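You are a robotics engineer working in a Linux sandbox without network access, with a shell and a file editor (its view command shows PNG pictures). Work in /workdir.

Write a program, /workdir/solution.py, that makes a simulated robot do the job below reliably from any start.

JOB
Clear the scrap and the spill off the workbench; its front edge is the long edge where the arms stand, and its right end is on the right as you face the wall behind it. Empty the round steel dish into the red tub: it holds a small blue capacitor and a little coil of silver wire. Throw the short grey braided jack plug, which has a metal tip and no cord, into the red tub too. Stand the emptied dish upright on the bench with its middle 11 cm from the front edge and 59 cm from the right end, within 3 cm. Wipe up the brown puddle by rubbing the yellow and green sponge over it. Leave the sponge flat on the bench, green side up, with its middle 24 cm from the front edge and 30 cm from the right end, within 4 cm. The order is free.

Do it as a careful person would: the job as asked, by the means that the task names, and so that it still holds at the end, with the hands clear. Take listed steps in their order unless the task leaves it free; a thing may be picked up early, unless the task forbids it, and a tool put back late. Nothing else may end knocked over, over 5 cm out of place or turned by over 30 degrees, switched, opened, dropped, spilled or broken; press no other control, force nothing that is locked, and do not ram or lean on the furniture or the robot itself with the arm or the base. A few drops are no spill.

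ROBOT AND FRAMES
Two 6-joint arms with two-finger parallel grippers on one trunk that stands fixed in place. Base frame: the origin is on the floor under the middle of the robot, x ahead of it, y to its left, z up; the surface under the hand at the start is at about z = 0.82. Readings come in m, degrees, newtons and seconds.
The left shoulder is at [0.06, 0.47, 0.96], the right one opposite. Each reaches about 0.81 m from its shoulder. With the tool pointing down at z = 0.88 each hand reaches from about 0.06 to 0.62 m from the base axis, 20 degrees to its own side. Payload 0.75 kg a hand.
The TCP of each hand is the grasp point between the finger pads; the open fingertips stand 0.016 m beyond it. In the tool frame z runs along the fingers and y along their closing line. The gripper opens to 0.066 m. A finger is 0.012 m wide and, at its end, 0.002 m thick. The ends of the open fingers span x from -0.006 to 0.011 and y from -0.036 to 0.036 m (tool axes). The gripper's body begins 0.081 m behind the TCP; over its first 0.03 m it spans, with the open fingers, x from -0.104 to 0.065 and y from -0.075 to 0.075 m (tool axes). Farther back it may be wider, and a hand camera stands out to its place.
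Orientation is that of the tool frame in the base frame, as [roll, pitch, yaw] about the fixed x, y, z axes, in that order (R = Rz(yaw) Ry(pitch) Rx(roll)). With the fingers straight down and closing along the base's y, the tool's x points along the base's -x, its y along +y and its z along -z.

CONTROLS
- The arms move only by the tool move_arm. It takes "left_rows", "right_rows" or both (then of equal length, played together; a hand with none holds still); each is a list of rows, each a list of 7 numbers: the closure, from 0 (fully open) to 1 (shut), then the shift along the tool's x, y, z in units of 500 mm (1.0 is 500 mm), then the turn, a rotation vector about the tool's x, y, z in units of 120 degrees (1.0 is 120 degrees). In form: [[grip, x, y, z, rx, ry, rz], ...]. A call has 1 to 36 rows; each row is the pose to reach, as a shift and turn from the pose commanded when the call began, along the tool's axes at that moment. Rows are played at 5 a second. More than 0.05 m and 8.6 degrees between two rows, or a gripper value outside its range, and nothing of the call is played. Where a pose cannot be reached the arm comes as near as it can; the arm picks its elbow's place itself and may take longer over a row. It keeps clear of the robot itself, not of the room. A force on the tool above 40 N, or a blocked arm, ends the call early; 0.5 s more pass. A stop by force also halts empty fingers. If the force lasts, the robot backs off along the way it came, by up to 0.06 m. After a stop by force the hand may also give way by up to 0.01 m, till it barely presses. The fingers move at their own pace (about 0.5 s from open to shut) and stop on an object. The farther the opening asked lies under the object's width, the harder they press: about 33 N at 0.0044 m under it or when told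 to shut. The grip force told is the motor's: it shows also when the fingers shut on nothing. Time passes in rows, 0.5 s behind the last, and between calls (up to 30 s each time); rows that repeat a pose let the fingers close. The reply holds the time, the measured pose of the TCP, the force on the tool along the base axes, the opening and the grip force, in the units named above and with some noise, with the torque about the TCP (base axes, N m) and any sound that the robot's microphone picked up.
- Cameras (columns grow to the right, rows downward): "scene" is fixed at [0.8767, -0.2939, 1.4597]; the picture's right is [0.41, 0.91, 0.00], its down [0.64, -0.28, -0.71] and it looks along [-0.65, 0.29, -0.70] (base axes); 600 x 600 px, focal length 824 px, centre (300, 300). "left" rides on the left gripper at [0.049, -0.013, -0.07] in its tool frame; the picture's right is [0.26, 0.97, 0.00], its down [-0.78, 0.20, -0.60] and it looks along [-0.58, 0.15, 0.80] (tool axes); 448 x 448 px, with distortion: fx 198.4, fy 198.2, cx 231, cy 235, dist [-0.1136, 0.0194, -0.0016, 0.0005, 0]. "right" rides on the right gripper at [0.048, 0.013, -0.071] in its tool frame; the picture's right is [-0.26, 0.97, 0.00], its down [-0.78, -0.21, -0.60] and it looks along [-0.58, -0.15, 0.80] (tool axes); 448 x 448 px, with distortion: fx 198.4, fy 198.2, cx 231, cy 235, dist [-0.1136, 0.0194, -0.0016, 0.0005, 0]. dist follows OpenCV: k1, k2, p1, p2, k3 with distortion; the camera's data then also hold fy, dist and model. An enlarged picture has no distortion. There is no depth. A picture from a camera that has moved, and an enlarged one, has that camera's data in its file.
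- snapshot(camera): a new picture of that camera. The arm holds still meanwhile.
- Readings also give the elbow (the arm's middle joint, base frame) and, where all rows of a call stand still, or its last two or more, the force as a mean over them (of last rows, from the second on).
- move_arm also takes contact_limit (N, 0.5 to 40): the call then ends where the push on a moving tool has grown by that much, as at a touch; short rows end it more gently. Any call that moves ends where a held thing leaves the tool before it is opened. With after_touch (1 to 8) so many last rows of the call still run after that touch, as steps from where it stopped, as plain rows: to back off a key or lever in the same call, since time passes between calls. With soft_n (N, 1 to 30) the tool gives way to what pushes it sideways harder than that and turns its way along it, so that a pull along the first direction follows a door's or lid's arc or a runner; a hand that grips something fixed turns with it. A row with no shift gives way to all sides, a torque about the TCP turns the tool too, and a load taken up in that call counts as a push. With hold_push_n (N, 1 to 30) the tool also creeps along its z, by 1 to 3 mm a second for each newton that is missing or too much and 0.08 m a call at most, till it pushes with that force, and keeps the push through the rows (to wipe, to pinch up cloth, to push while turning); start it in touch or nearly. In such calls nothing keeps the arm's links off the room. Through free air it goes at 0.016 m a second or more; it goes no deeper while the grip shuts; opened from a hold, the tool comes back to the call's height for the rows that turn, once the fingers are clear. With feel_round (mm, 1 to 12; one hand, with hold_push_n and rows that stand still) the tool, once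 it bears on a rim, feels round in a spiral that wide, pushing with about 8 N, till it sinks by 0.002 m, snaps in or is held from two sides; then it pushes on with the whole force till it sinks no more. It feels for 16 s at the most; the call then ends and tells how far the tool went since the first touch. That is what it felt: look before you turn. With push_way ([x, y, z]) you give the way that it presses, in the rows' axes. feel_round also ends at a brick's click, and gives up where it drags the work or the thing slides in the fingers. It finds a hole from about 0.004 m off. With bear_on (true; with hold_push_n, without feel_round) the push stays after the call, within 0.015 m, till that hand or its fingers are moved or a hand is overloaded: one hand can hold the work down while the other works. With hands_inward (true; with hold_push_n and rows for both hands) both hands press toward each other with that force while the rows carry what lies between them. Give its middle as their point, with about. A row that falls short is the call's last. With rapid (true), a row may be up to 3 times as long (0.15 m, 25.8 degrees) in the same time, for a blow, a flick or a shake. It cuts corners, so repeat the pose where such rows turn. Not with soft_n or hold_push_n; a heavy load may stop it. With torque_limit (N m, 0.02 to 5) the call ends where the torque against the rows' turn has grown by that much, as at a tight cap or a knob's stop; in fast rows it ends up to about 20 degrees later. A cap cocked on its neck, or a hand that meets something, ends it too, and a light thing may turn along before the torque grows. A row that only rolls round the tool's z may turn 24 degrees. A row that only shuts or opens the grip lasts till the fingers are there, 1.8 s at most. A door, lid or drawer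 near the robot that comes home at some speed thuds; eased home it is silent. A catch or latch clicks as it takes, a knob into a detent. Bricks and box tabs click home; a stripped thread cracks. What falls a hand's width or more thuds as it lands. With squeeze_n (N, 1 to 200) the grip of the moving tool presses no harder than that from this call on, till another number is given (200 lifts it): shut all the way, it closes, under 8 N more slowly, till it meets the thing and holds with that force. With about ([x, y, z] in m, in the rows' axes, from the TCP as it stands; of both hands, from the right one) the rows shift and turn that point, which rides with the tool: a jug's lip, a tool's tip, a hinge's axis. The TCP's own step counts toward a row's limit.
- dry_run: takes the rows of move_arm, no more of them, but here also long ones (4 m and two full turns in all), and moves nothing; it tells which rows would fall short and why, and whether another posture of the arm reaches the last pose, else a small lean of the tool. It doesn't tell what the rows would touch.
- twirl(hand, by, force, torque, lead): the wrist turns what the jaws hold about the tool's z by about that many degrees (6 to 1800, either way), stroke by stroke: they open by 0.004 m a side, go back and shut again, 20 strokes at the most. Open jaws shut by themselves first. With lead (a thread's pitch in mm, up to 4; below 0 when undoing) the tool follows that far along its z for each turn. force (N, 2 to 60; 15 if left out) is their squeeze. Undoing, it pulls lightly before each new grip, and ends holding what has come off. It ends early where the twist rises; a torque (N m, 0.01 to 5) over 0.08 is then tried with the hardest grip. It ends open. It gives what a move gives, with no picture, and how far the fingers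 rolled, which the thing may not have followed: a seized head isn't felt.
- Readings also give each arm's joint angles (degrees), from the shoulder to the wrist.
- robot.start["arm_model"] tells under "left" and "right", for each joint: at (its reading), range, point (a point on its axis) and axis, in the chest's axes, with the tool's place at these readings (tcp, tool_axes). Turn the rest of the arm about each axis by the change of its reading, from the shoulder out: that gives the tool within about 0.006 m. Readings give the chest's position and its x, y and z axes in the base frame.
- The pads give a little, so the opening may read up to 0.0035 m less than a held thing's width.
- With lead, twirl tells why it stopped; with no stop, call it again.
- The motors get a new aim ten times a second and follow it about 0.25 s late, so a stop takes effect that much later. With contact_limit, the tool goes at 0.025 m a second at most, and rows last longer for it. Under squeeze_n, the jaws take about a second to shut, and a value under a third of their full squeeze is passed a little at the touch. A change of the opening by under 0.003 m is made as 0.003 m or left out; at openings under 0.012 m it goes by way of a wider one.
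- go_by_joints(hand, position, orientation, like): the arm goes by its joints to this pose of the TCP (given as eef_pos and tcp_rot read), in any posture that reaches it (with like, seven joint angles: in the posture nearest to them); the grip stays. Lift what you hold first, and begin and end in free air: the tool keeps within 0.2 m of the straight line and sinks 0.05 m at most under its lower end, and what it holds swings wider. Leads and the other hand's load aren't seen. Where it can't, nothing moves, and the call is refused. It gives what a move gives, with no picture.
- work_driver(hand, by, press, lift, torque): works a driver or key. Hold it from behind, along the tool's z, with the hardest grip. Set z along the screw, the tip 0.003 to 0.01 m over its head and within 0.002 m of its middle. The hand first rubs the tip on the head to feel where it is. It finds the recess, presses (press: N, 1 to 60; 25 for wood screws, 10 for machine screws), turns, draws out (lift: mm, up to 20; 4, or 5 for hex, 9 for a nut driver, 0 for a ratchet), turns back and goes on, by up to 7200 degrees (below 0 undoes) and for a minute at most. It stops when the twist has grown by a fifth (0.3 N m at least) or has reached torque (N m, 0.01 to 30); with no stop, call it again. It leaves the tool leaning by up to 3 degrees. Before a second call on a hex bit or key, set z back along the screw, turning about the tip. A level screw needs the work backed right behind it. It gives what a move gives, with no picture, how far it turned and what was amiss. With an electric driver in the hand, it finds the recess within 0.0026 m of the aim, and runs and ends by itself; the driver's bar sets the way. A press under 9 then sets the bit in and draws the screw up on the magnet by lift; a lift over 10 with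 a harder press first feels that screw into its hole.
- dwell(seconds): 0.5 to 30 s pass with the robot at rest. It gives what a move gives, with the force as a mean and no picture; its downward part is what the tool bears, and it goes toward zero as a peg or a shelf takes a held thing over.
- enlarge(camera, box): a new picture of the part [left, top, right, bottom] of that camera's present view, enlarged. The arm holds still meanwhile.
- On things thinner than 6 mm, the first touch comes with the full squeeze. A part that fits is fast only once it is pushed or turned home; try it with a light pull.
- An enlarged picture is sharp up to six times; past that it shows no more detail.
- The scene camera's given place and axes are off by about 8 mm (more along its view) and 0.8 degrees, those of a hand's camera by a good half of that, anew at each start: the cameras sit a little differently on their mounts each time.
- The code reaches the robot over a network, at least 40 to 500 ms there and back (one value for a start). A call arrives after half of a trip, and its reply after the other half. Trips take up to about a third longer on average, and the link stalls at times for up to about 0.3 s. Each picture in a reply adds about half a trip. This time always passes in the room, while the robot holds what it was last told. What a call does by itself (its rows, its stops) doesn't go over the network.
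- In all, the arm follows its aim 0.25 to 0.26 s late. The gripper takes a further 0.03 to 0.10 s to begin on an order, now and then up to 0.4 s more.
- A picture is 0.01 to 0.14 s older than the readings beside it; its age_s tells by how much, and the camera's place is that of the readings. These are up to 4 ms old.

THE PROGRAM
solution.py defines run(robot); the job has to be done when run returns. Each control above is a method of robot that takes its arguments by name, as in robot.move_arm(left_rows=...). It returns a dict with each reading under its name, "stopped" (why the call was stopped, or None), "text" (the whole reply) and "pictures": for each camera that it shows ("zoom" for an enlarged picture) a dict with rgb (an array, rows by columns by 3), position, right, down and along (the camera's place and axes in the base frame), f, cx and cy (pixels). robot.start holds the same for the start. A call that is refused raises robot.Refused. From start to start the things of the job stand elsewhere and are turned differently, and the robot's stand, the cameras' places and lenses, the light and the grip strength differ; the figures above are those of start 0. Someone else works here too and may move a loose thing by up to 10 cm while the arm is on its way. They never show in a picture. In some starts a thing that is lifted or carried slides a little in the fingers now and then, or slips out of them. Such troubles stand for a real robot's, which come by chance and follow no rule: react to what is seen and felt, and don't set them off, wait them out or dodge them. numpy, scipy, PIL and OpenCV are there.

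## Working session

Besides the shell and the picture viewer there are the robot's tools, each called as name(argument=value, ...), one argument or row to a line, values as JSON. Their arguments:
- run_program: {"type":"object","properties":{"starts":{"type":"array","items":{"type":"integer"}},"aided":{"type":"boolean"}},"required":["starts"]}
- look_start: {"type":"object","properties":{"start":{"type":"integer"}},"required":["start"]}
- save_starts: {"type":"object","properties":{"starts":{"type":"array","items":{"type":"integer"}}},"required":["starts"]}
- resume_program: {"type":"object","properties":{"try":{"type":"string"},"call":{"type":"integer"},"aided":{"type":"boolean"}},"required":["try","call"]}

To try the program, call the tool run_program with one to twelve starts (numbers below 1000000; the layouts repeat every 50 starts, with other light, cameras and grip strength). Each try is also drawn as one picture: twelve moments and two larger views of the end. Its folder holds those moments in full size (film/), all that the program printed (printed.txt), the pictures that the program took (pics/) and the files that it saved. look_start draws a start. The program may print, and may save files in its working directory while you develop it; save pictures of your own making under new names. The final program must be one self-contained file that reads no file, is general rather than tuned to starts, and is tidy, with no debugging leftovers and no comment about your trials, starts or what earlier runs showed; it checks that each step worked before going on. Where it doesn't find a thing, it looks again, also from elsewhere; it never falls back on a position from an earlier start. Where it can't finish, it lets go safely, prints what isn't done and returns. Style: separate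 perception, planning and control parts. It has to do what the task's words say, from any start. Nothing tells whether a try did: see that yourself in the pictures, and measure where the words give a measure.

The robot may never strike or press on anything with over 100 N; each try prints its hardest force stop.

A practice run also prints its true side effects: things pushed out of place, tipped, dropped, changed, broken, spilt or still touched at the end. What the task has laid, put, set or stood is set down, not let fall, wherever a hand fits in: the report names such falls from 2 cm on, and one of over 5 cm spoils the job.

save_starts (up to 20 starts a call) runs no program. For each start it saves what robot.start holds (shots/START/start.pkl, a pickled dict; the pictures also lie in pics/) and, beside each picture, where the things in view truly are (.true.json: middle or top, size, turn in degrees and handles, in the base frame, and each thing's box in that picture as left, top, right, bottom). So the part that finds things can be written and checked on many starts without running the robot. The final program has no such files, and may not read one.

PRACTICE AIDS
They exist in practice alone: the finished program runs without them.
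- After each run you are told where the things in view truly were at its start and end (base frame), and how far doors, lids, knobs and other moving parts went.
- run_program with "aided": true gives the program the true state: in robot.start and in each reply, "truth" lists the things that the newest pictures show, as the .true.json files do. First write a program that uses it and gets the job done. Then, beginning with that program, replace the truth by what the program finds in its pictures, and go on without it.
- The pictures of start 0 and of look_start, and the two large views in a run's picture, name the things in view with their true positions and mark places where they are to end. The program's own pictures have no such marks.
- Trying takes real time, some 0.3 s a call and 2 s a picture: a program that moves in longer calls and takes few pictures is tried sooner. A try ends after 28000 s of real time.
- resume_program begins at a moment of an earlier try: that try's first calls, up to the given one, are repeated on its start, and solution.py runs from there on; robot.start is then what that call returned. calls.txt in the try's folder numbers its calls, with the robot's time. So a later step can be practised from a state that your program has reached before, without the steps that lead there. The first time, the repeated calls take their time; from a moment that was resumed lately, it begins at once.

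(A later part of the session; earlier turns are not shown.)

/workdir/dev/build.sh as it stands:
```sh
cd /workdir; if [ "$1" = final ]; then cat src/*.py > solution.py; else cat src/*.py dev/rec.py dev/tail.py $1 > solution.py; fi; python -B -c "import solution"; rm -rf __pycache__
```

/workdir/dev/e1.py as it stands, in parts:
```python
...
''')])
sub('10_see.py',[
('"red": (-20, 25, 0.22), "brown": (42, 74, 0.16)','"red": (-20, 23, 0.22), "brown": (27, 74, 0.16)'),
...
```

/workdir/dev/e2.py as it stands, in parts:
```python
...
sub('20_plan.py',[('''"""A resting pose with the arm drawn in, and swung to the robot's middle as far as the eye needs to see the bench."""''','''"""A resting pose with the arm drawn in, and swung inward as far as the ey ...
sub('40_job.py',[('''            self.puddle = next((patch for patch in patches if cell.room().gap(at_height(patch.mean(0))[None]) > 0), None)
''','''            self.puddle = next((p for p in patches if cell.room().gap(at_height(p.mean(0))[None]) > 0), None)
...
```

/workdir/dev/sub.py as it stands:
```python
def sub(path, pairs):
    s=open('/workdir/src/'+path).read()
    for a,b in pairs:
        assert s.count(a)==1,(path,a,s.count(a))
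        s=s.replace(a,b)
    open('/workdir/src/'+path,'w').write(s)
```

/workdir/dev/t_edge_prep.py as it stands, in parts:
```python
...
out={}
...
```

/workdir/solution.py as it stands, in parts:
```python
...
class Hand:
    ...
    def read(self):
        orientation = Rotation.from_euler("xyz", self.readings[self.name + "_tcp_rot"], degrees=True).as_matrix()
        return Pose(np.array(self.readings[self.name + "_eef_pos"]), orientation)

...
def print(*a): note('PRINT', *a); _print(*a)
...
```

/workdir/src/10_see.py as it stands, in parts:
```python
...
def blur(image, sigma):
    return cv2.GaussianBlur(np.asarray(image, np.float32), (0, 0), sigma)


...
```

View /workdir/runs/032_start425/film.png

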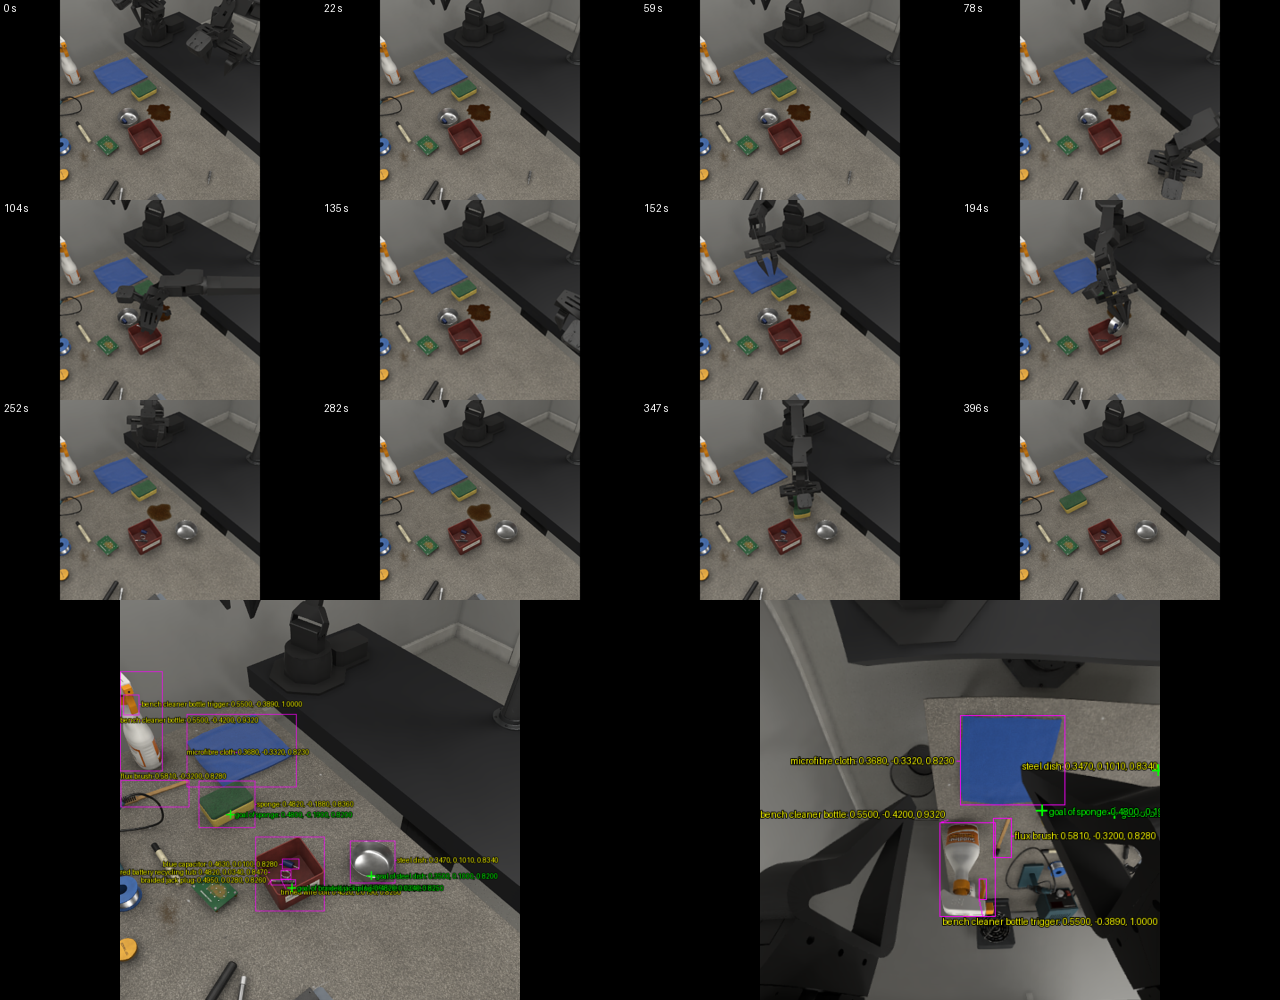

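```bash
cd /workdir; sh dev/build.sh final; python -B - <<'E'
import ast,re,collections
src=open('solution.py').read(); t=ast.parse(src)
words=collections.Counter(re.findall(r'[A-Za-z_]\w*',src))
for n in ast.walk(t):
    names=[]
    if isinstance(n,(ast.FunctionDef,ast.ClassDef)): names=[n.name]
    elif isinstance(n,ast.Name) and isinstance(n.ctx,ast.Store): names=[n.id]
    elif isinstance(n,ast.Attribute) and isinstance(n.ctx,ast.Store): names=[n.attr]
    elif isinstance(n,(ast.Import,ast.ImportFrom)): names=[a.asname or a.name for a in n.names]
    for x in names:
        if words[x]<2: print('unused',x,n.lineno)
for f in ast.walk(t):
    if isinstance(f,ast.FunctionDef):
        st={n.id for n in ast.walk(f) if isinstance(n,ast.Name) and isinstance(n.ctx,ast.Store)}|{a.arg for a in f.args.args}
        ld={n.id for n in ast.walk(f) if isinstance(n,ast.Name) and isinstance(n.ctx,ast.Load)}
        if st-ld-{'_','self'}: print(f.name,st-ld)
E
awk 'length>120' solution.py; grep -n -i "truth\|trial\|start [0-9]\|debug\|open(\|pickle\|TODO" solution.py; wc solution.py; grep -n "#" solution.py | grep -v -- "-----"; cp solution.py dev/final_v1.py
```

```text
unused __getitem__ 119
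unused __matmul__ 122
626:    trials = xy + np.moveaxis(np.mgrid[-6:7, -6:7], 0, -1).reshape(-1, 2) * 0.0003
628:    uv = view.project(at_height(trials[:, None, None] + rings, DISH.height))
632:    return trials[np.argmax(edge.sum(1) / np.maximum(shown.sum(1), 30))]
 1891 11124 93450 solution.py
29:# Goals: distance from the front edge, distance from the right end.
62:FINGERTIP = 0.016  # how far the fingertips stand beyond the TCP
71:TROUBLES = (Failed, ValueError, cv2.error)  # a fit can also break down on a poor picture
178:# Hue range and least chroma, relative to the colour of the bench.
457:    grains = [(g - cv2.blur(g, (1, 21)) - cv2.blur(g, (21, 1))) * bare for g, bare in zip(grains, bares)]  # no lines
496:    if end_strength < 0.15:  # the floor beyond may be just as bright; then the end is where the agreement stops
667:# How a dish that is held by its wall usually gives way, and how much that varies: a shift (outward, along
668:# the wall, upward) and a turn about these axes.
829:FEASIBLE = 100  # plans that cost less break no limit
830:EASY = 2.2  # plans that cost less keep well away from all limits
843:        self.camera = camera  # in the tool frame
917:# The fingers' rail, the housing behind it, the camera in front of it, and the wrist.
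924:CRUISE_Z = BENCH_Z + TUB.height + FINGERTIP + 0.025  # an empty hand passes over the tub wherever that may be
925:SAFE_Z = 1.10  # and here it passes over the bottle
930:    parts = [((0.42, 0.9), (-0.1, 1.6), 0.15),  # from the front edge, from the right end, height
999:    stages: list  # on the way on to the thing; the first two are for looking at it
1000:    grip: Pose  # once the fingers have closed
1167:# The sponge is as wide as the open jaws. One finger goes down beside it and keeps nudging it while the other follows.
1168:# For each stage: the roll, and how far the first fingertip is beside the sponge and over its top.
1271:    SAG = np.array([0, 4.5, 0, 0, 0, 0])  # for each metre that the wrist stands out
1278:        self.aim = self._holding_aim(self.arm.joints(self.read))  # the joint angles last commanded
1378:        self.latest = None  # the last whole view, and the hand that took it
1443:SCRAP_DEPTH = 0.35  # what lies farther from the front edge is not taken for scrap,
1444:WORK_DEPTH = 0.39  # nor, from here on, for any thing of the job
1458:        self.things = {}  # those that rest on the bench, as last seen
1459:        self.lifted = set()  # the names of those that a hand has taken at some time
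1460:        self.clutter = []  # the small things that lie about as they did before the work began
1603:    TRIES_IN_A_ROW = 3  # then the other steps get their turn, which may clear the way
1610:        self.puddle = None  # the places that it covered at first
1611:        self.stains = None  # the places that are to be wiped
1613:        self.needed = {self.cell.survey: "the whole job, since the bench could not be surveyed"}  # with what is amiss
```

```bash
cd /workdir; sed -i 's/\btrials\b/places/g' src/15_things.py; cd dev; python - <<'E'
from sub import sub
sub('40_job.py',[('''is not taken for scrap,
WORK_DEPTH = 0.39  # nor, from here on, for any thing of the job
''','''is not taken for scrap
WORK_DEPTH = 0.39  # the same for the tub, the dish and the sponge
''')])
sub('10_see.py',[('''    grains = [(g - cv2.blur(g, (1, 21)) - cv2.blur(g, (21, 1))) * bare for g, bare in zip(grains, bares)]  # no lines
''','''    # Straight lines off the bench can agree by chance, so they are taken out.
    grains = [(g - cv2.blur(g, (1, 21)) - cv2.blur(g, (21, 1))) * bare for g, bare in zip(grains, bares)]
''')])
E
cd ..; sh dev/build.sh final; cp solution.py dev/final_v1.py; awk 'length>120' solution.py; tail -5 solution.py
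```

```text
        print(f"Not done: {'; '.join(self.needed.values())}." if self.needed else "Done.")


def run(robot):
    Job(robot).run()
```

run_program(
  starts=[30,31,32,33,34,35,36,37,38,39],
  aided=false,
)

```text
start 30: the program ran to its end; ended at 428 s after 173 calls; force stops 0; side effects: none; picture: runs/033_start30/film.png
truly, at the start (base frame, m): blue capacitor middle [0.547, -0.074, 0.83], turned -90.0 degrees; red battery recycling tub middle [0.517, 0.228, 0.847], turned 164.0 degrees; tinned wire coil middle [0.515, -0.08, 0.827], turned -90.0 degrees; braided jack plug middle [0.431, 0.3, 0.824], turned 113.0 degrees; steel dish middle [0.53, -0.08, 0.834], turned -90.0 degrees; workbench front strip top [0.415, 0.4, 0.82], turned -90.0 degrees; sponge middle [0.35, -0.171, 0.836]; microfibre cloth middle [0.418, -0.332, 0.823], its own corners [[0.325, -0.234, 0.823], [0.319, -0.42, 0.823], [0.505, -0.427, 0.823], [0.511, -0.241, 0.823]], 100% lying open; bench cleaner bottle trigger middle [0.6, -0.389, 1.0], turned to -0.0 degrees (shut 0.0, open 20.0); bench cleaner bottle middle [0.6, -0.42, 0.932], turned -90.0 degrees; green filter board middle [0.65, -0.03, 0.826], turned -82.0 degrees; flux brush middle [0.631, -0.32, 0.828], turned -10.0 degrees; flux pen's cap middle [0.692, -0.181, 0.826], turned 0.0 degrees; flux pen middle [0.692, -0.133, 0.826], turned 0.0 degrees
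truly, at the end (base frame, m): blue capacitor middle [0.496, 0.257, 0.828], turned -58.0 degrees; red battery recycling tub middle [0.517, 0.228, 0.847], turned 164.0 degrees; tinned wire coil middle [0.51, 0.238, 0.83], turned 173.0 degrees; braided jack plug middle [0.517, 0.226, 0.826], turned 151.0 degrees; steel dish middle [0.4, 0.1, 0.834], turned -18.0 degrees; workbench front strip top [0.415, 0.4, 0.82], turned -90.0 degrees; sponge middle [0.527, -0.189, 0.836]; microfibre cloth middle [0.418, -0.332, 0.823], its own corners [[0.325, -0.234, 0.823], [0.319, -0.42, 0.823], [0.505, -0.427, 0.823], [0.511, -0.241, 0.823]], 100% lying open; bench cleaner bottle trigger middle [0.6, -0.389, 1.0], turned to -0.0 degrees (shut 0.0, open 20.0); bench cleaner bottle middle [0.6, -0.42, 0.932], turned -90.0 degrees
truly, parts that move: bench cleaner bottle trigger turns from 0 (shut) to 20 (open) degrees: -0 at the start, -0 to -0 on the way, -0 at the end
empty_dish: the dish is not in the fingers
Done.

start 31: the program ran to its end; ended at 399 s after 160 calls; force stops 0; side effects: none; picture: runs/033_start31/film.png
truly, at the start (base frame, m): blue capacitor middle [0.547, -0.074, 0.83], turned -90.0 degrees; red battery recycling tub middle [0.512, 0.105, 0.847], turned 179.0 degrees; tinned wire coil middle [0.515, -0.08, 0.827], turned -90.0 degrees; braided jack plug middle [0.347, 0.166, 0.824], turned -88.0 degrees; steel dish middle [0.53, -0.08, 0.834], turned -90.0 degrees; sponge middle [0.497, -0.172, 0.836]; microfibre cloth middle [0.418, -0.332, 0.823], its own corners [[0.325, -0.234, 0.823], [0.319, -0.42, 0.823], [0.505, -0.427, 0.823], [0.511, -0.241, 0.823]], 100% lying open
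truly, at the end (base frame, m): blue capacitor middle [0.508, 0.122, 0.828], turned -60.0 degrees; red battery recycling tub middle [0.512, 0.105, 0.847], turned 179.0 degrees; tinned wire coil middle [0.526, 0.115, 0.829], turned 104.0 degrees; braided jack plug middle [0.518, 0.096, 0.826], turned -32.0 degrees; steel dish middle [0.399, 0.1, 0.834], turned -45.0 degrees; workbench front strip top [0.415, 0.4, 0.82], turned -90.0 degrees; sponge middle [0.528, -0.188, 0.836]; microfibre cloth middle [0.418, -0.332, 0.823], its own corners [[0.325, -0.234, 0.823], [0.319, -0.42, 0.823], [0.505, -0.427, 0.823], [0.511, -0.241, 0.823]], 100% lying open; bench cleaner bottle trigger middle [0.6, -0.389, 1.0], turned to -0.0 degrees (shut 0.0, open 20.0); bench cleaner bottle middle [0.6, -0.42, 0.932], turned -90.0 degrees; white battery wire middle [0.632, 0.366, 0.842]
truly, parts that move: bench cleaner bottle trigger turns from 0 (shut) to 20 (open) degrees: -0 at the start, -0 to -0 on the way, -0 at the end; soldering station switch turns from -12 (shut) to 12 (open) degrees: -12 at the start, -12 to -12 on the way, -12 at the end
Done.

start 32: the program ran to its end; ended at 360 s after 139 calls; force stops 0; side effects: none; picture: runs/033_start32/film.png
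truly, at the start (base frame, m): blue capacitor middle [0.447, -0.074, 0.83], turned -90.0 degrees; red battery recycling tub middle [0.426, 0.107, 0.847], turned -170.0 degrees; tinned wire coil middle [0.415, -0.08, 0.827], turned -90.0 degrees; braided jack plug middle [0.369, 0.18, 0.824], turned -166.0 degrees; steel dish middle [0.43, -0.08, 0.834], turned -90.0 degrees; workbench front strip top [0.315, 0.4, 0.82], turned -90.0 degrees; sponge middle [0.294, -0.173, 0.836]; microfibre cloth middle [0.318, -0.332, 0.823], its own corners [[0.225, -0.234, 0.823], [0.219, -0.42, 0.823], [0.405, -0.427, 0.823], [0.411, -0.241, 0.823]], 100% lying open; bench cleaner bottle trigger middle [0.5, -0.389, 1.0], turned to -0.0 degrees (shut 0.0, open 20.0); green filter board middle [0.55, -0.03, 0.826], turned -82.0 degrees; flux pen middle [0.592, -0.133, 0.826], turned 0.0 degrees; flux pen's cap middle [0.592, -0.181, 0.826], turned 0.0 degrees; battery pack middle [0.555, 0.293, 0.829], turned -89.0 degrees; back cover middle [0.56, 0.284, 0.824], turned -89.0 degrees; bench cleaner bottle middle [0.5, -0.42, 0.932], turned -90.0 degrees; flux brush middle [0.531, -0.32, 0.828], turned -10.0 degrees
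truly, at the end (base frame, m): blue capacitor middle [0.416, 0.137, 0.828], turned -1.0 degrees; red battery recycling tub middle [0.426, 0.107, 0.847], turned -170.0 degrees; tinned wire coil middle [0.404, 0.128, 0.827], turned 102.0 degrees; braided jack plug middle [0.427, 0.102, 0.826], turned 106.0 degrees; steel dish middle [0.3, 0.101, 0.834], turned -25.0 degrees; sponge middle [0.427, -0.189, 0.836]; bench cleaner bottle trigger middle [0.5, -0.389, 1.0], turned to -0.0 degrees (shut 0.0, open 20.0); microfibre cloth middle [0.318, -0.332, 0.823], its own corners [[0.225, -0.234, 0.823], [0.219, -0.42, 0.823], [0.405, -0.427, 0.823], [0.411, -0.241, 0.823]], 100% lying open; bench cleaner bottle middle [0.5, -0.42, 0.932], turned -90.0 degrees; black battery wire middle [0.534, 0.366, 0.843]; open radio middle [0.56, 0.456, 0.845], turned -90.0 degrees; flux brush middle [0.531, -0.32, 0.828], turned -10.0 degrees; battery pack middle [0.555, 0.293, 0.829], turned -89.0 degrees; back cover middle [0.56, 0.284, 0.824], turned -89.0 degrees; silicone work mat middle [0.618, 0.392, 0.822], turned -87.0 degrees
truly, parts that move: bench cleaner bottle trigger turns from 0 (shut) to 20 (open) degrees: -0 at the start, -0 to -0 on the way, -0 at the end
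Done.

start 33: the program ran to its end; ended at 324 s after 135 calls; force stops 0; side effects: none; picture: runs/033_start33/film.png
truly, at the start (base frame, m): blue capacitor middle [0.497, -0.074, 0.83], turned -90.0 degrees; red battery recycling tub middle [0.469, 0.156, 0.847], turned -113.0 degrees; tinned wire coil middle [0.465, -0.08, 0.827], turned -90.0 degrees; braided jack plug middle [0.374, 0.281, 0.824], turned -102.0 degrees; steel dish middle [0.48, -0.08, 0.834], turned -90.0 degrees; workbench front strip top [0.365, 0.4, 0.82], turned -90.0 degrees; sponge middle [0.276, -0.156, 0.836]; microfibre cloth middle [0.368, -0.332, 0.823], its own corners [[0.275, -0.235, 0.823], [0.269, -0.42, 0.823], [0.455, -0.427, 0.823], [0.461, -0.241, 0.823]], 100% lying open; green filter board middle [0.6, -0.03, 0.826], turned -82.0 degrees
truly, at the end (base frame, m): blue capacitor middle [0.506, 0.175, 0.828], turned 143.0 degrees; red battery recycling tub middle [0.47, 0.156, 0.847], turned -113.0 degrees; tinned wire coil middle [0.5, 0.157, 0.825], turned -168.0 degrees; braided jack plug middle [0.469, 0.154, 0.826], turned -67.0 degrees; steel dish middle [0.35, 0.098, 0.834], turned -31.0 degrees; workbench front strip top [0.365, 0.4, 0.82], turned -90.0 degrees; sponge middle [0.48, -0.188, 0.836]; microfibre cloth middle [0.368, -0.332, 0.823], its own corners [[0.275, -0.235, 0.823], [0.269, -0.42, 0.823], [0.455, -0.427, 0.823], [0.461, -0.241, 0.823]], 100% lying open; white battery wire middle [0.582, 0.366, 0.842]; black battery wire middle [0.584, 0.366, 0.843]; open radio middle [0.61, 0.456, 0.845], turned -90.0 degrees; battery pack middle [0.606, 0.292, 0.829], turned -89.0 degrees
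truly, parts that move: bench cleaner bottle trigger turns from 0 (shut) to 20 (open) degrees: -0 at the start, -0 to -0 on the way, -0 at the end
Done.

start 34: the program ran to its end; ended at 355 s after 135 calls; force stops 0; side effects: none; picture: runs/033_start34/film.png
truly, at the start (base frame, m): blue capacitor middle [0.497, -0.074, 0.83], turned -90.0 degrees; red battery recycling tub middle [0.476, 0.103, 0.847], turned -59.0 degrees; tinned wire coil middle [0.465, -0.08, 0.827], turned -90.0 degrees; braided jack plug middle [0.386, 0.149, 0.824], turned 120.0 degrees; steel dish middle [0.48, -0.08, 0.834], turned -90.0 degrees; workbench front strip top [0.365, 0.4, 0.82], turned -90.0 degrees; sponge middle [0.286, -0.162, 0.836]; microfibre cloth middle [0.368, -0.332, 0.823], its own corners [[0.275, -0.234, 0.823], [0.269, -0.42, 0.823], [0.455, -0.427, 0.823], [0.461, -0.241, 0.823]], 100% lying open; bench cleaner bottle trigger middle [0.55, -0.389, 1.0], turned to -0.0 degrees (shut 0.0, open 20.0); bench cleaner bottle middle [0.55, -0.42, 0.932], turned -90.0 degrees; flux brush middle [0.581, -0.32, 0.828], turned -10.0 degrees; green filter board middle [0.6, -0.03, 0.826], turned -82.0 degrees; flux pen's cap middle [0.642, -0.181, 0.826], turned 0.0 degrees; flux pen middle [0.642, -0.133, 0.826], turned 0.0 degrees; soldering iron middle [0.736, -0.2, 0.9], turned 0.0 degrees; battery pack middle [0.605, 0.293, 0.829], turned -89.0 degrees
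truly, at the end (base frame, m): blue capacitor middle [0.467, 0.128, 0.828], turned -47.0 degrees; red battery recycling tub middle [0.476, 0.103, 0.847], turned -59.0 degrees; tinned wire coil middle [0.463, 0.067, 0.825], turned -62.0 degrees; braided jack plug middle [0.471, 0.101, 0.826], turned 110.0 degrees; steel dish middle [0.352, 0.102, 0.834], turned -36.0 degrees; workbench front strip top [0.365, 0.4, 0.82], turned -90.0 degrees; sponge middle [0.486, -0.185, 0.836]; bench cleaner bottle trigger middle [0.55, -0.389, 1.0], turned to -0.0 degrees (shut 0.0, open 20.0); microfibre cloth middle [0.368, -0.332, 0.823], its own corners [[0.275, -0.234, 0.823], [0.269, -0.42, 0.823], [0.455, -0.427, 0.823], [0.461, -0.241, 0.823]], 100% lying open; bench cleaner bottle middle [0.55, -0.42, 0.932], turned -90.0 degrees; white battery wire middle [0.582, 0.366, 0.842]; open radio middle [0.61, 0.456, 0.845], turned -90.0 degrees; flux brush middle [0.581, -0.32, 0.828], turned -10.0 degrees; battery pack middle [0.605, 0.293, 0.829], turned -89.0 degrees
truly, parts that move: bench cleaner bottle trigger turns from 0 (shut) to 20 (open) degrees: -0 at the start, -0 to -0 on the way, -0 at the end
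Done.

start 35: the program ran to its end; ended at 463 s after 162 calls; force stops 0; side effects: none; picture: runs/033_start35/film.png
truly, at the start (base frame, m): blue capacitor middle [0.497, -0.124, 0.83], turned -90.0 degrees; red battery recycling tub middle [0.473, 0.004, 0.847], turned 1.0 degrees; tinned wire coil middle [0.465, -0.13, 0.827], turned -90.0 degrees; braided jack plug middle [0.362, 0.18, 0.824], turned -33.0 degrees; steel dish middle [0.48, -0.13, 0.834], turned -90.0 degrees; workbench front strip top [0.365, 0.35, 0.82], turned -90.0 degrees; sponge middle [0.361, -0.222, 0.836]; microfibre cloth middle [0.368, -0.382, 0.823], its own corners [[0.275, -0.285, 0.823], [0.269, -0.47, 0.823], [0.455, -0.477, 0.823], [0.461, -0.291, 0.823]], 100% lying open; green filter board middle [0.6, -0.08, 0.826], turned -82.0 degrees; bench cleaner bottle middle [0.55, -0.47, 0.932], turned -90.0 degrees; battery pack middle [0.606, 0.242, 0.829], turned -89.0 degrees; back cover middle [0.61, 0.234, 0.824], turned -89.0 degrees
truly, at the end (base frame, m): blue capacitor middle [0.506, 0.037, 0.837], turned -134.0 degrees; red battery recycling tub middle [0.473, 0.004, 0.847], turned 1.0 degrees; tinned wire coil middle [0.459, 0.025, 0.825], turned 39.0 degrees; braided jack plug middle [0.475, -0.019, 0.826], turned -58.0 degrees; steel dish middle [0.349, 0.047, 0.834], turned 10.0 degrees; sponge middle [0.479, -0.241, 0.836]; microfibre cloth middle [0.368, -0.382, 0.823], its own corners [[0.275, -0.285, 0.823], [0.269, -0.47, 0.823], [0.455, -0.477, 0.823], [0.461, -0.291, 0.823]], 100% lying open; bench cleaner bottle trigger middle [0.55, -0.439, 1.0], turned to -0.0 degrees (shut 0.0, open 20.0); bench cleaner bottle middle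 [0.55, -0.47, 0.932], turned -90.0 degrees; white battery wire middle [0.582, 0.316, 0.842]; black battery wire middle [0.584, 0.316, 0.843]; open radio middle [0.61, 0.406, 0.845], turned -90.0 degrees; flux brush middle [0.581, -0.37, 0.828], turned -10.0 degrees
truly, parts that move: bench cleaner bottle trigger turns from 0 (shut) to 20 (open) degrees: -0 at the start, -0 to -0 on the way, -0 at the end; temperature dial turns from -135 (shut) to 135 (open) degrees: -45 at the start, -45 to -45 on the way, -45 at the end
Done.

start 36: the program ran to its end; ended at 369 s after 137 calls; force stops 0; side effects: none; picture: runs/033_start36/film.png
truly, at the start (base frame, m): blue capacitor middle [0.447, -0.024, 0.83], turned -90.0 degrees; red battery recycling tub middle [0.4, 0.109, 0.847], turned -177.0 degrees; tinned wire coil middle [0.415, -0.03, 0.827], turned -90.0 degrees; braided jack plug middle [0.332, 0.291, 0.824], turned 122.0 degrees; steel dish middle [0.43, -0.03, 0.834], turned -90.0 degrees; workbench front strip top [0.315, 0.45, 0.82], turned -90.0 degrees; sponge middle [0.295, -0.109, 0.836]; microfibre cloth middle [0.318, -0.282, 0.823], its own corners [[0.225, -0.185, 0.823], [0.219, -0.37, 0.823], [0.405, -0.377, 0.823], [0.411, -0.191, 0.823]], 100% lying open; bench cleaner bottle trigger middle [0.5, -0.339, 1.0], turned to -0.0 degrees (shut 0.0, open 20.0); green filter board middle [0.55, 0.02, 0.826], turned -82.0 degrees; flux pen middle [0.592, -0.084, 0.826], turned 0.0 degrees; flux pen's cap middle [0.592, -0.131, 0.826], turned 0.0 degrees; bench cleaner bottle middle [0.5, -0.37, 0.932], turned -90.0 degrees; flux brush middle [0.531, -0.27, 0.828], turned -10.0 degrees; soldering iron middle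 [0.686, -0.15, 0.9], turned 0.0 degrees; small hex driver middle [0.643, 0.178, 0.826], turned -154.0 degrees
truly, at the end (base frame, m): blue capacitor middle [0.411, 0.136, 0.828], turned 158.0 degrees; red battery recycling tub middle [0.4, 0.109, 0.847], turned -177.0 degrees; tinned wire coil middle [0.408, 0.102, 0.829], turned 108.0 degrees; braided jack plug middle [0.401, 0.099, 0.826], turned 111.0 degrees; steel dish middle [0.299, 0.15, 0.834], turned -23.0 degrees; workbench front strip top [0.315, 0.45, 0.82], turned -90.0 degrees; sponge middle [0.429, -0.14, 0.836]; bench cleaner bottle trigger middle [0.5, -0.339, 1.0], turned to -0.0 degrees (shut 0.0, open 20.0); bench cleaner bottle middle [0.5, -0.37, 0.932], turned -90.0 degrees; microfibre cloth middle [0.318, -0.282, 0.823], its own corners [[0.225, -0.185, 0.823], [0.219, -0.37, 0.823], [0.405, -0.377, 0.823], [0.411, -0.191, 0.823]], 100% lying open; battery pack middle [0.556, 0.342, 0.829], turned -89.0 degrees; back cover middle [0.56, 0.334, 0.824], turned -89.0 degrees; flux brush middle [0.531, -0.27, 0.828], turned -10.0 degrees; silicone work mat middle [0.618, 0.442, 0.822], turned -87.0 degrees
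truly, parts that move: bench cleaner bottle trigger turns from 0 (shut) to 20 (open) degrees: -0 at the start, -0 to -0 on the way, -0 at the end
Done.

start 37: the program ran to its end; ended at 390 s after 154 calls; force stops 0; side effects: none; picture: runs/033_start37/film.png
truly, at the start (base frame, m): blue capacitor middle [0.547, -0.124, 0.83], turned -90.0 degrees; red battery recycling tub middle [0.534, 0.028, 0.847], turned 64.0 degrees; tinned wire coil middle [0.515, -0.13, 0.827], turned -90.0 degrees; braided jack plug middle [0.525, 0.173, 0.824], turned 4.0 degrees; steel dish middle [0.53, -0.13, 0.834], turned -90.0 degrees; workbench front strip top [0.415, 0.35, 0.82], turned -90.0 degrees; sponge middle [0.37, -0.209, 0.836]; microfibre cloth middle [0.418, -0.382, 0.823], its own corners [[0.325, -0.285, 0.823], [0.319, -0.47, 0.823], [0.505, -0.477, 0.823], [0.511, -0.291, 0.823]], 100% lying open; bench cleaner bottle trigger middle [0.6, -0.439, 1.0], turned to -0.0 degrees (shut 0.0, open 20.0)
truly, at the end (base frame, m): blue capacitor middle [0.527, 0.068, 0.828], turned -31.0 degrees; red battery recycling tub middle [0.534, 0.028, 0.847], turned 64.0 degrees; tinned wire coil middle [0.532, 0.028, 0.825], turned -147.0 degrees; braided jack plug middle [0.538, -0.003, 0.826], turned -29.0 degrees; steel dish middle [0.4, 0.048, 0.834], turned -72.0 degrees; workbench front strip top [0.415, 0.35, 0.82], turned -90.0 degrees; sponge middle [0.531, -0.241, 0.836]; microfibre cloth middle [0.418, -0.382, 0.823], its own corners [[0.325, -0.285, 0.823], [0.319, -0.47, 0.823], [0.505, -0.477, 0.823], [0.511, -0.291, 0.823]], 100% lying open; bench cleaner bottle trigger middle [0.6, -0.439, 1.0], turned to -0.0 degrees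 (shut 0.0, open 20.0); bench cleaner bottle middle [0.6, -0.47, 0.932], turned -90.0 degrees
truly, parts that move: bench cleaner bottle trigger turns from 0 (shut) to 20 (open) degrees: -0 at the start, -0 to -0 on the way, -0 at the end
Done.

start 38: the program ran to its end; ended at 334 s after 138 calls; force stops 0; side effects: none; picture: runs/033_start38/film.png
truly, at the start (base frame, m): blue capacitor middle [0.497, -0.074, 0.83], turned -90.0 degrees; red battery recycling tub middle [0.464, 0.052, 0.847], turned 83.0 degrees; tinned wire coil middle [0.465, -0.08, 0.827], turned -90.0 degrees; braided jack plug middle [0.36, 0.289, 0.824], turned -106.0 degrees; steel dish middle [0.48, -0.08, 0.834], turned -90.0 degrees; workbench front strip top [0.365, 0.4, 0.82], turned -90.0 degrees; sponge middle [0.301, -0.163, 0.836]; microfibre cloth middle [0.368, -0.332, 0.823], its own corners [[0.275, -0.234, 0.823], [0.269, -0.42, 0.823], [0.455, -0.427, 0.823], [0.461, -0.241, 0.823]], 100% lying open; green filter board middle [0.6, -0.03, 0.826], turned -82.0 degrees; bench cleaner bottle middle [0.55, -0.42, 0.932], turned -90.0 degrees; flux pen middle [0.642, -0.133, 0.826], turned 0.0 degrees; flux pen's cap middle [0.642, -0.181, 0.826], turned 0.0 degrees; flux brush middle [0.581, -0.32, 0.828], turned -10.0 degrees; soldering iron middle [0.736, -0.2, 0.9], turned 0.0 degrees; battery pack middle [0.605, 0.293, 0.829], turned -89.0 degrees
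truly, at the end (base frame, m): blue capacitor middle [0.494, 0.055, 0.828], turned -85.0 degrees; red battery recycling tub middle [0.464, 0.051, 0.847], turned 83.0 degrees; tinned wire coil middle [0.478, 0.052, 0.829], turned 165.0 degrees; braided jack plug middle [0.471, 0.049, 0.826], turned -38.0 degrees; steel dish middle [0.349, 0.098, 0.834], turned -16.0 degrees; workbench front strip top [0.365, 0.4, 0.82], turned -90.0 degrees; sponge middle [0.485, -0.19, 0.836]; bench cleaner bottle trigger middle [0.55, -0.389, 1.0], turned to -0.0 degrees (shut 0.0, open 20.0); microfibre cloth middle [0.368, -0.332, 0.823], its own corners [[0.275, -0.234, 0.823], [0.269, -0.42, 0.823], [0.455, -0.427, 0.823], [0.461, -0.241, 0.823]], 100% lying open; bench cleaner bottle middle [0.55, -0.42, 0.932], turned -90.0 degrees; white battery wire middle [0.582, 0.366, 0.842]; open radio middle [0.61, 0.456, 0.845], turned -90.0 degrees; flux brush middle [0.581, -0.32, 0.828], turned -10.0 degrees; battery pack middle [0.605, 0.293, 0.829], turned -89.0 degrees
truly, parts that move: bench cleaner bottle trigger turns from 0 (shut) to 20 (open) degrees: -0 at the start, -0 to -0 on the way, -0 at the end
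Done.

start 39: the program ran to its end; ended at 361 s after 142 calls; force stops 0; side effects: none; picture: runs/033_start39/film.png
truly, at the start (base frame, m): blue capacitor middle [0.497, -0.074, 0.83], turned -90.0 degrees; red battery recycling tub middle [0.475, 0.064, 0.847], turned -135.0 degrees; tinned wire coil middle [0.465, -0.08, 0.827], turned -90.0 degrees; braided jack plug middle [0.339, 0.209, 0.824], turned -89.0 degrees; steel dish middle [0.48, -0.08, 0.834], turned -90.0 degrees; workbench front strip top [0.365, 0.4, 0.82], turned -90.0 degrees; sponge middle [0.287, -0.171, 0.836]; microfibre cloth middle [0.368, -0.332, 0.823], its own corners [[0.275, -0.234, 0.823], [0.269, -0.42, 0.823], [0.455, -0.427, 0.823], [0.461, -0.241, 0.823]], 100% lying open; bench cleaner bottle middle [0.55, -0.42, 0.932], turned -90.0 degrees; green filter board middle [0.6, -0.03, 0.826], turned -82.0 degrees; flux pen's cap middle [0.642, -0.181, 0.826], turned 0.0 degrees; flux brush middle [0.581, -0.32, 0.828], turned -10.0 degrees; flux pen middle [0.642, -0.133, 0.826], turned 0.0 degrees; soldering iron middle [0.736, -0.2, 0.9], turned 0.0 degrees
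truly, at the end (base frame, m): blue capacitor middle [0.517, 0.065, 0.838], turned 108.0 degrees; red battery recycling tub middle [0.475, 0.064, 0.847], turned -135.0 degrees; tinned wire coil middle [0.495, 0.045, 0.829], turned 155.0 degrees; braided jack plug middle [0.475, 0.043, 0.826], turned -38.0 degrees; steel dish middle [0.35, 0.096, 0.834], turned 4.0 degrees; sponge middle [0.481, -0.192, 0.836]; bench cleaner bottle trigger middle [0.55, -0.389, 1.0], turned to -0.0 degrees (shut 0.0, open 20.0); microfibre cloth middle [0.368, -0.332, 0.823], its own corners [[0.275, -0.234, 0.823], [0.269, -0.42, 0.823], [0.455, -0.427, 0.823], [0.461, -0.241, 0.823]], 100% lying open; bench cleaner bottle middle [0.55, -0.42, 0.932], turned -90.0 degrees; open radio middle [0.61, 0.456, 0.845], turned -90.0 degrees; flux brush middle [0.581, -0.32, 0.828], turned -10.0 degrees; battery pack middle [0.605, 0.293, 0.829], turned -89.0 degrees
truly, parts that move: bench cleaner bottle trigger turns from 0 (shut) to 20 (open) degrees: -0 at the start, -0 to -0 on the way, -0 at the end
Done.
```

```bash
cd /workdir; ls; cmp solution.py dev/final_v1.py && echo same; ls runs | tail -15; ls runs/033_start30 runs/033_start30/film; ls runs/033_start30/pics | tail -20; cat dev/mont.py
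```

```text
dev
pics
runs
shots
solution.py
src
start0
same
032_start421
032_start425
032_start427
032_start429
032_start458
033_start30
033_start31
033_start32
033_start33
033_start34
033_start35
033_start36
033_start37
033_start38
033_start39
runs/033_start30:
calls.txt
film
film.png
pics
printed.txt
solution.py

runs/033_start30/film:
00_0s.png
01_42s.png
02_54s.png
03_93s.png
04_111s.png
05_131s.png
06_157s.png
07_185s.png
08_231s.png
09_322s.png
10_375s.png
11_428s.png
163_zoom.json
163_zoom.png
164_scene.json
164_scene.png
167_right.json
167_right.png
170_right.json
170_right.png
176_right.json
176_right.png
180_right.json
180_right.png
189_right.json
189_right.png
191_right.json
191_right.png
201_scene.json
201_scene.png
202_zoom.json
202_zoom.png
import sys, cv2, numpy as np
def mont(files, cols, out, size=None):
    ims=[cv2.imread(f) if isinstance(f,str) else f for f in files]
    if size: ims=[cv2.resize(i,(size,size),interpolation=cv2.INTER_AREA if i.shape[0]>size else cv2.INTER_CUBIC) for i in ims]
    while len(ims)%cols: ims.append(np.zeros_like(ims[0]))
    cv2.imwrite(out,np.vstack([np.hstack(ims[i:i+cols]) for i in range(0,len(ims),cols)]))
if __name__=='__main__':
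    mont(sys.argv[4:],int(sys.argv[2]),sys.argv[1],int(sys.argv[3]))
```

```bash
cd /workdir; files=""; for s in 30 31 32 33 34 35 36 37 38 39; do f=$(ls runs/033_start$s/pics/*_scene.png | tail -1); echo $f $(tail -1 runs/033_start$s/calls.txt | cut -c1-80); files="$files $f"; done; set -- $files; python3 dev/mont.py /tmp/m1.png 3 600 $1 $2 $3 $4 $5 $6; python3 dev/mont.py /tmp/m2.png 2 600 $7 $8 $9 ${10}
```

```text
runs/033_start30/pics/201_scene.png 173 428.1 s enlarge
runs/033_start31/pics/188_scene.png 160 399.3 s enlarge
runs/033_start32/pics/167_scene.png 139 360.2 s enlarge
runs/033_start33/pics/161_scene.png 135 323.4 s enlarge
runs/033_start34/pics/162_scene.png 135 354.2 s enlarge
runs/033_start35/pics/184_scene.png 162 462.7 s move_arm
runs/033_start36/pics/164_scene.png 137 369.1 s enlarge
runs/033_start37/pics/183_scene.png 154 389.4 s enlarge
runs/033_start38/pics/165_scene.png 138 334.2 s enlarge
runs/033_start39/pics/169_scene.png 142 361.3 s enlarge
```

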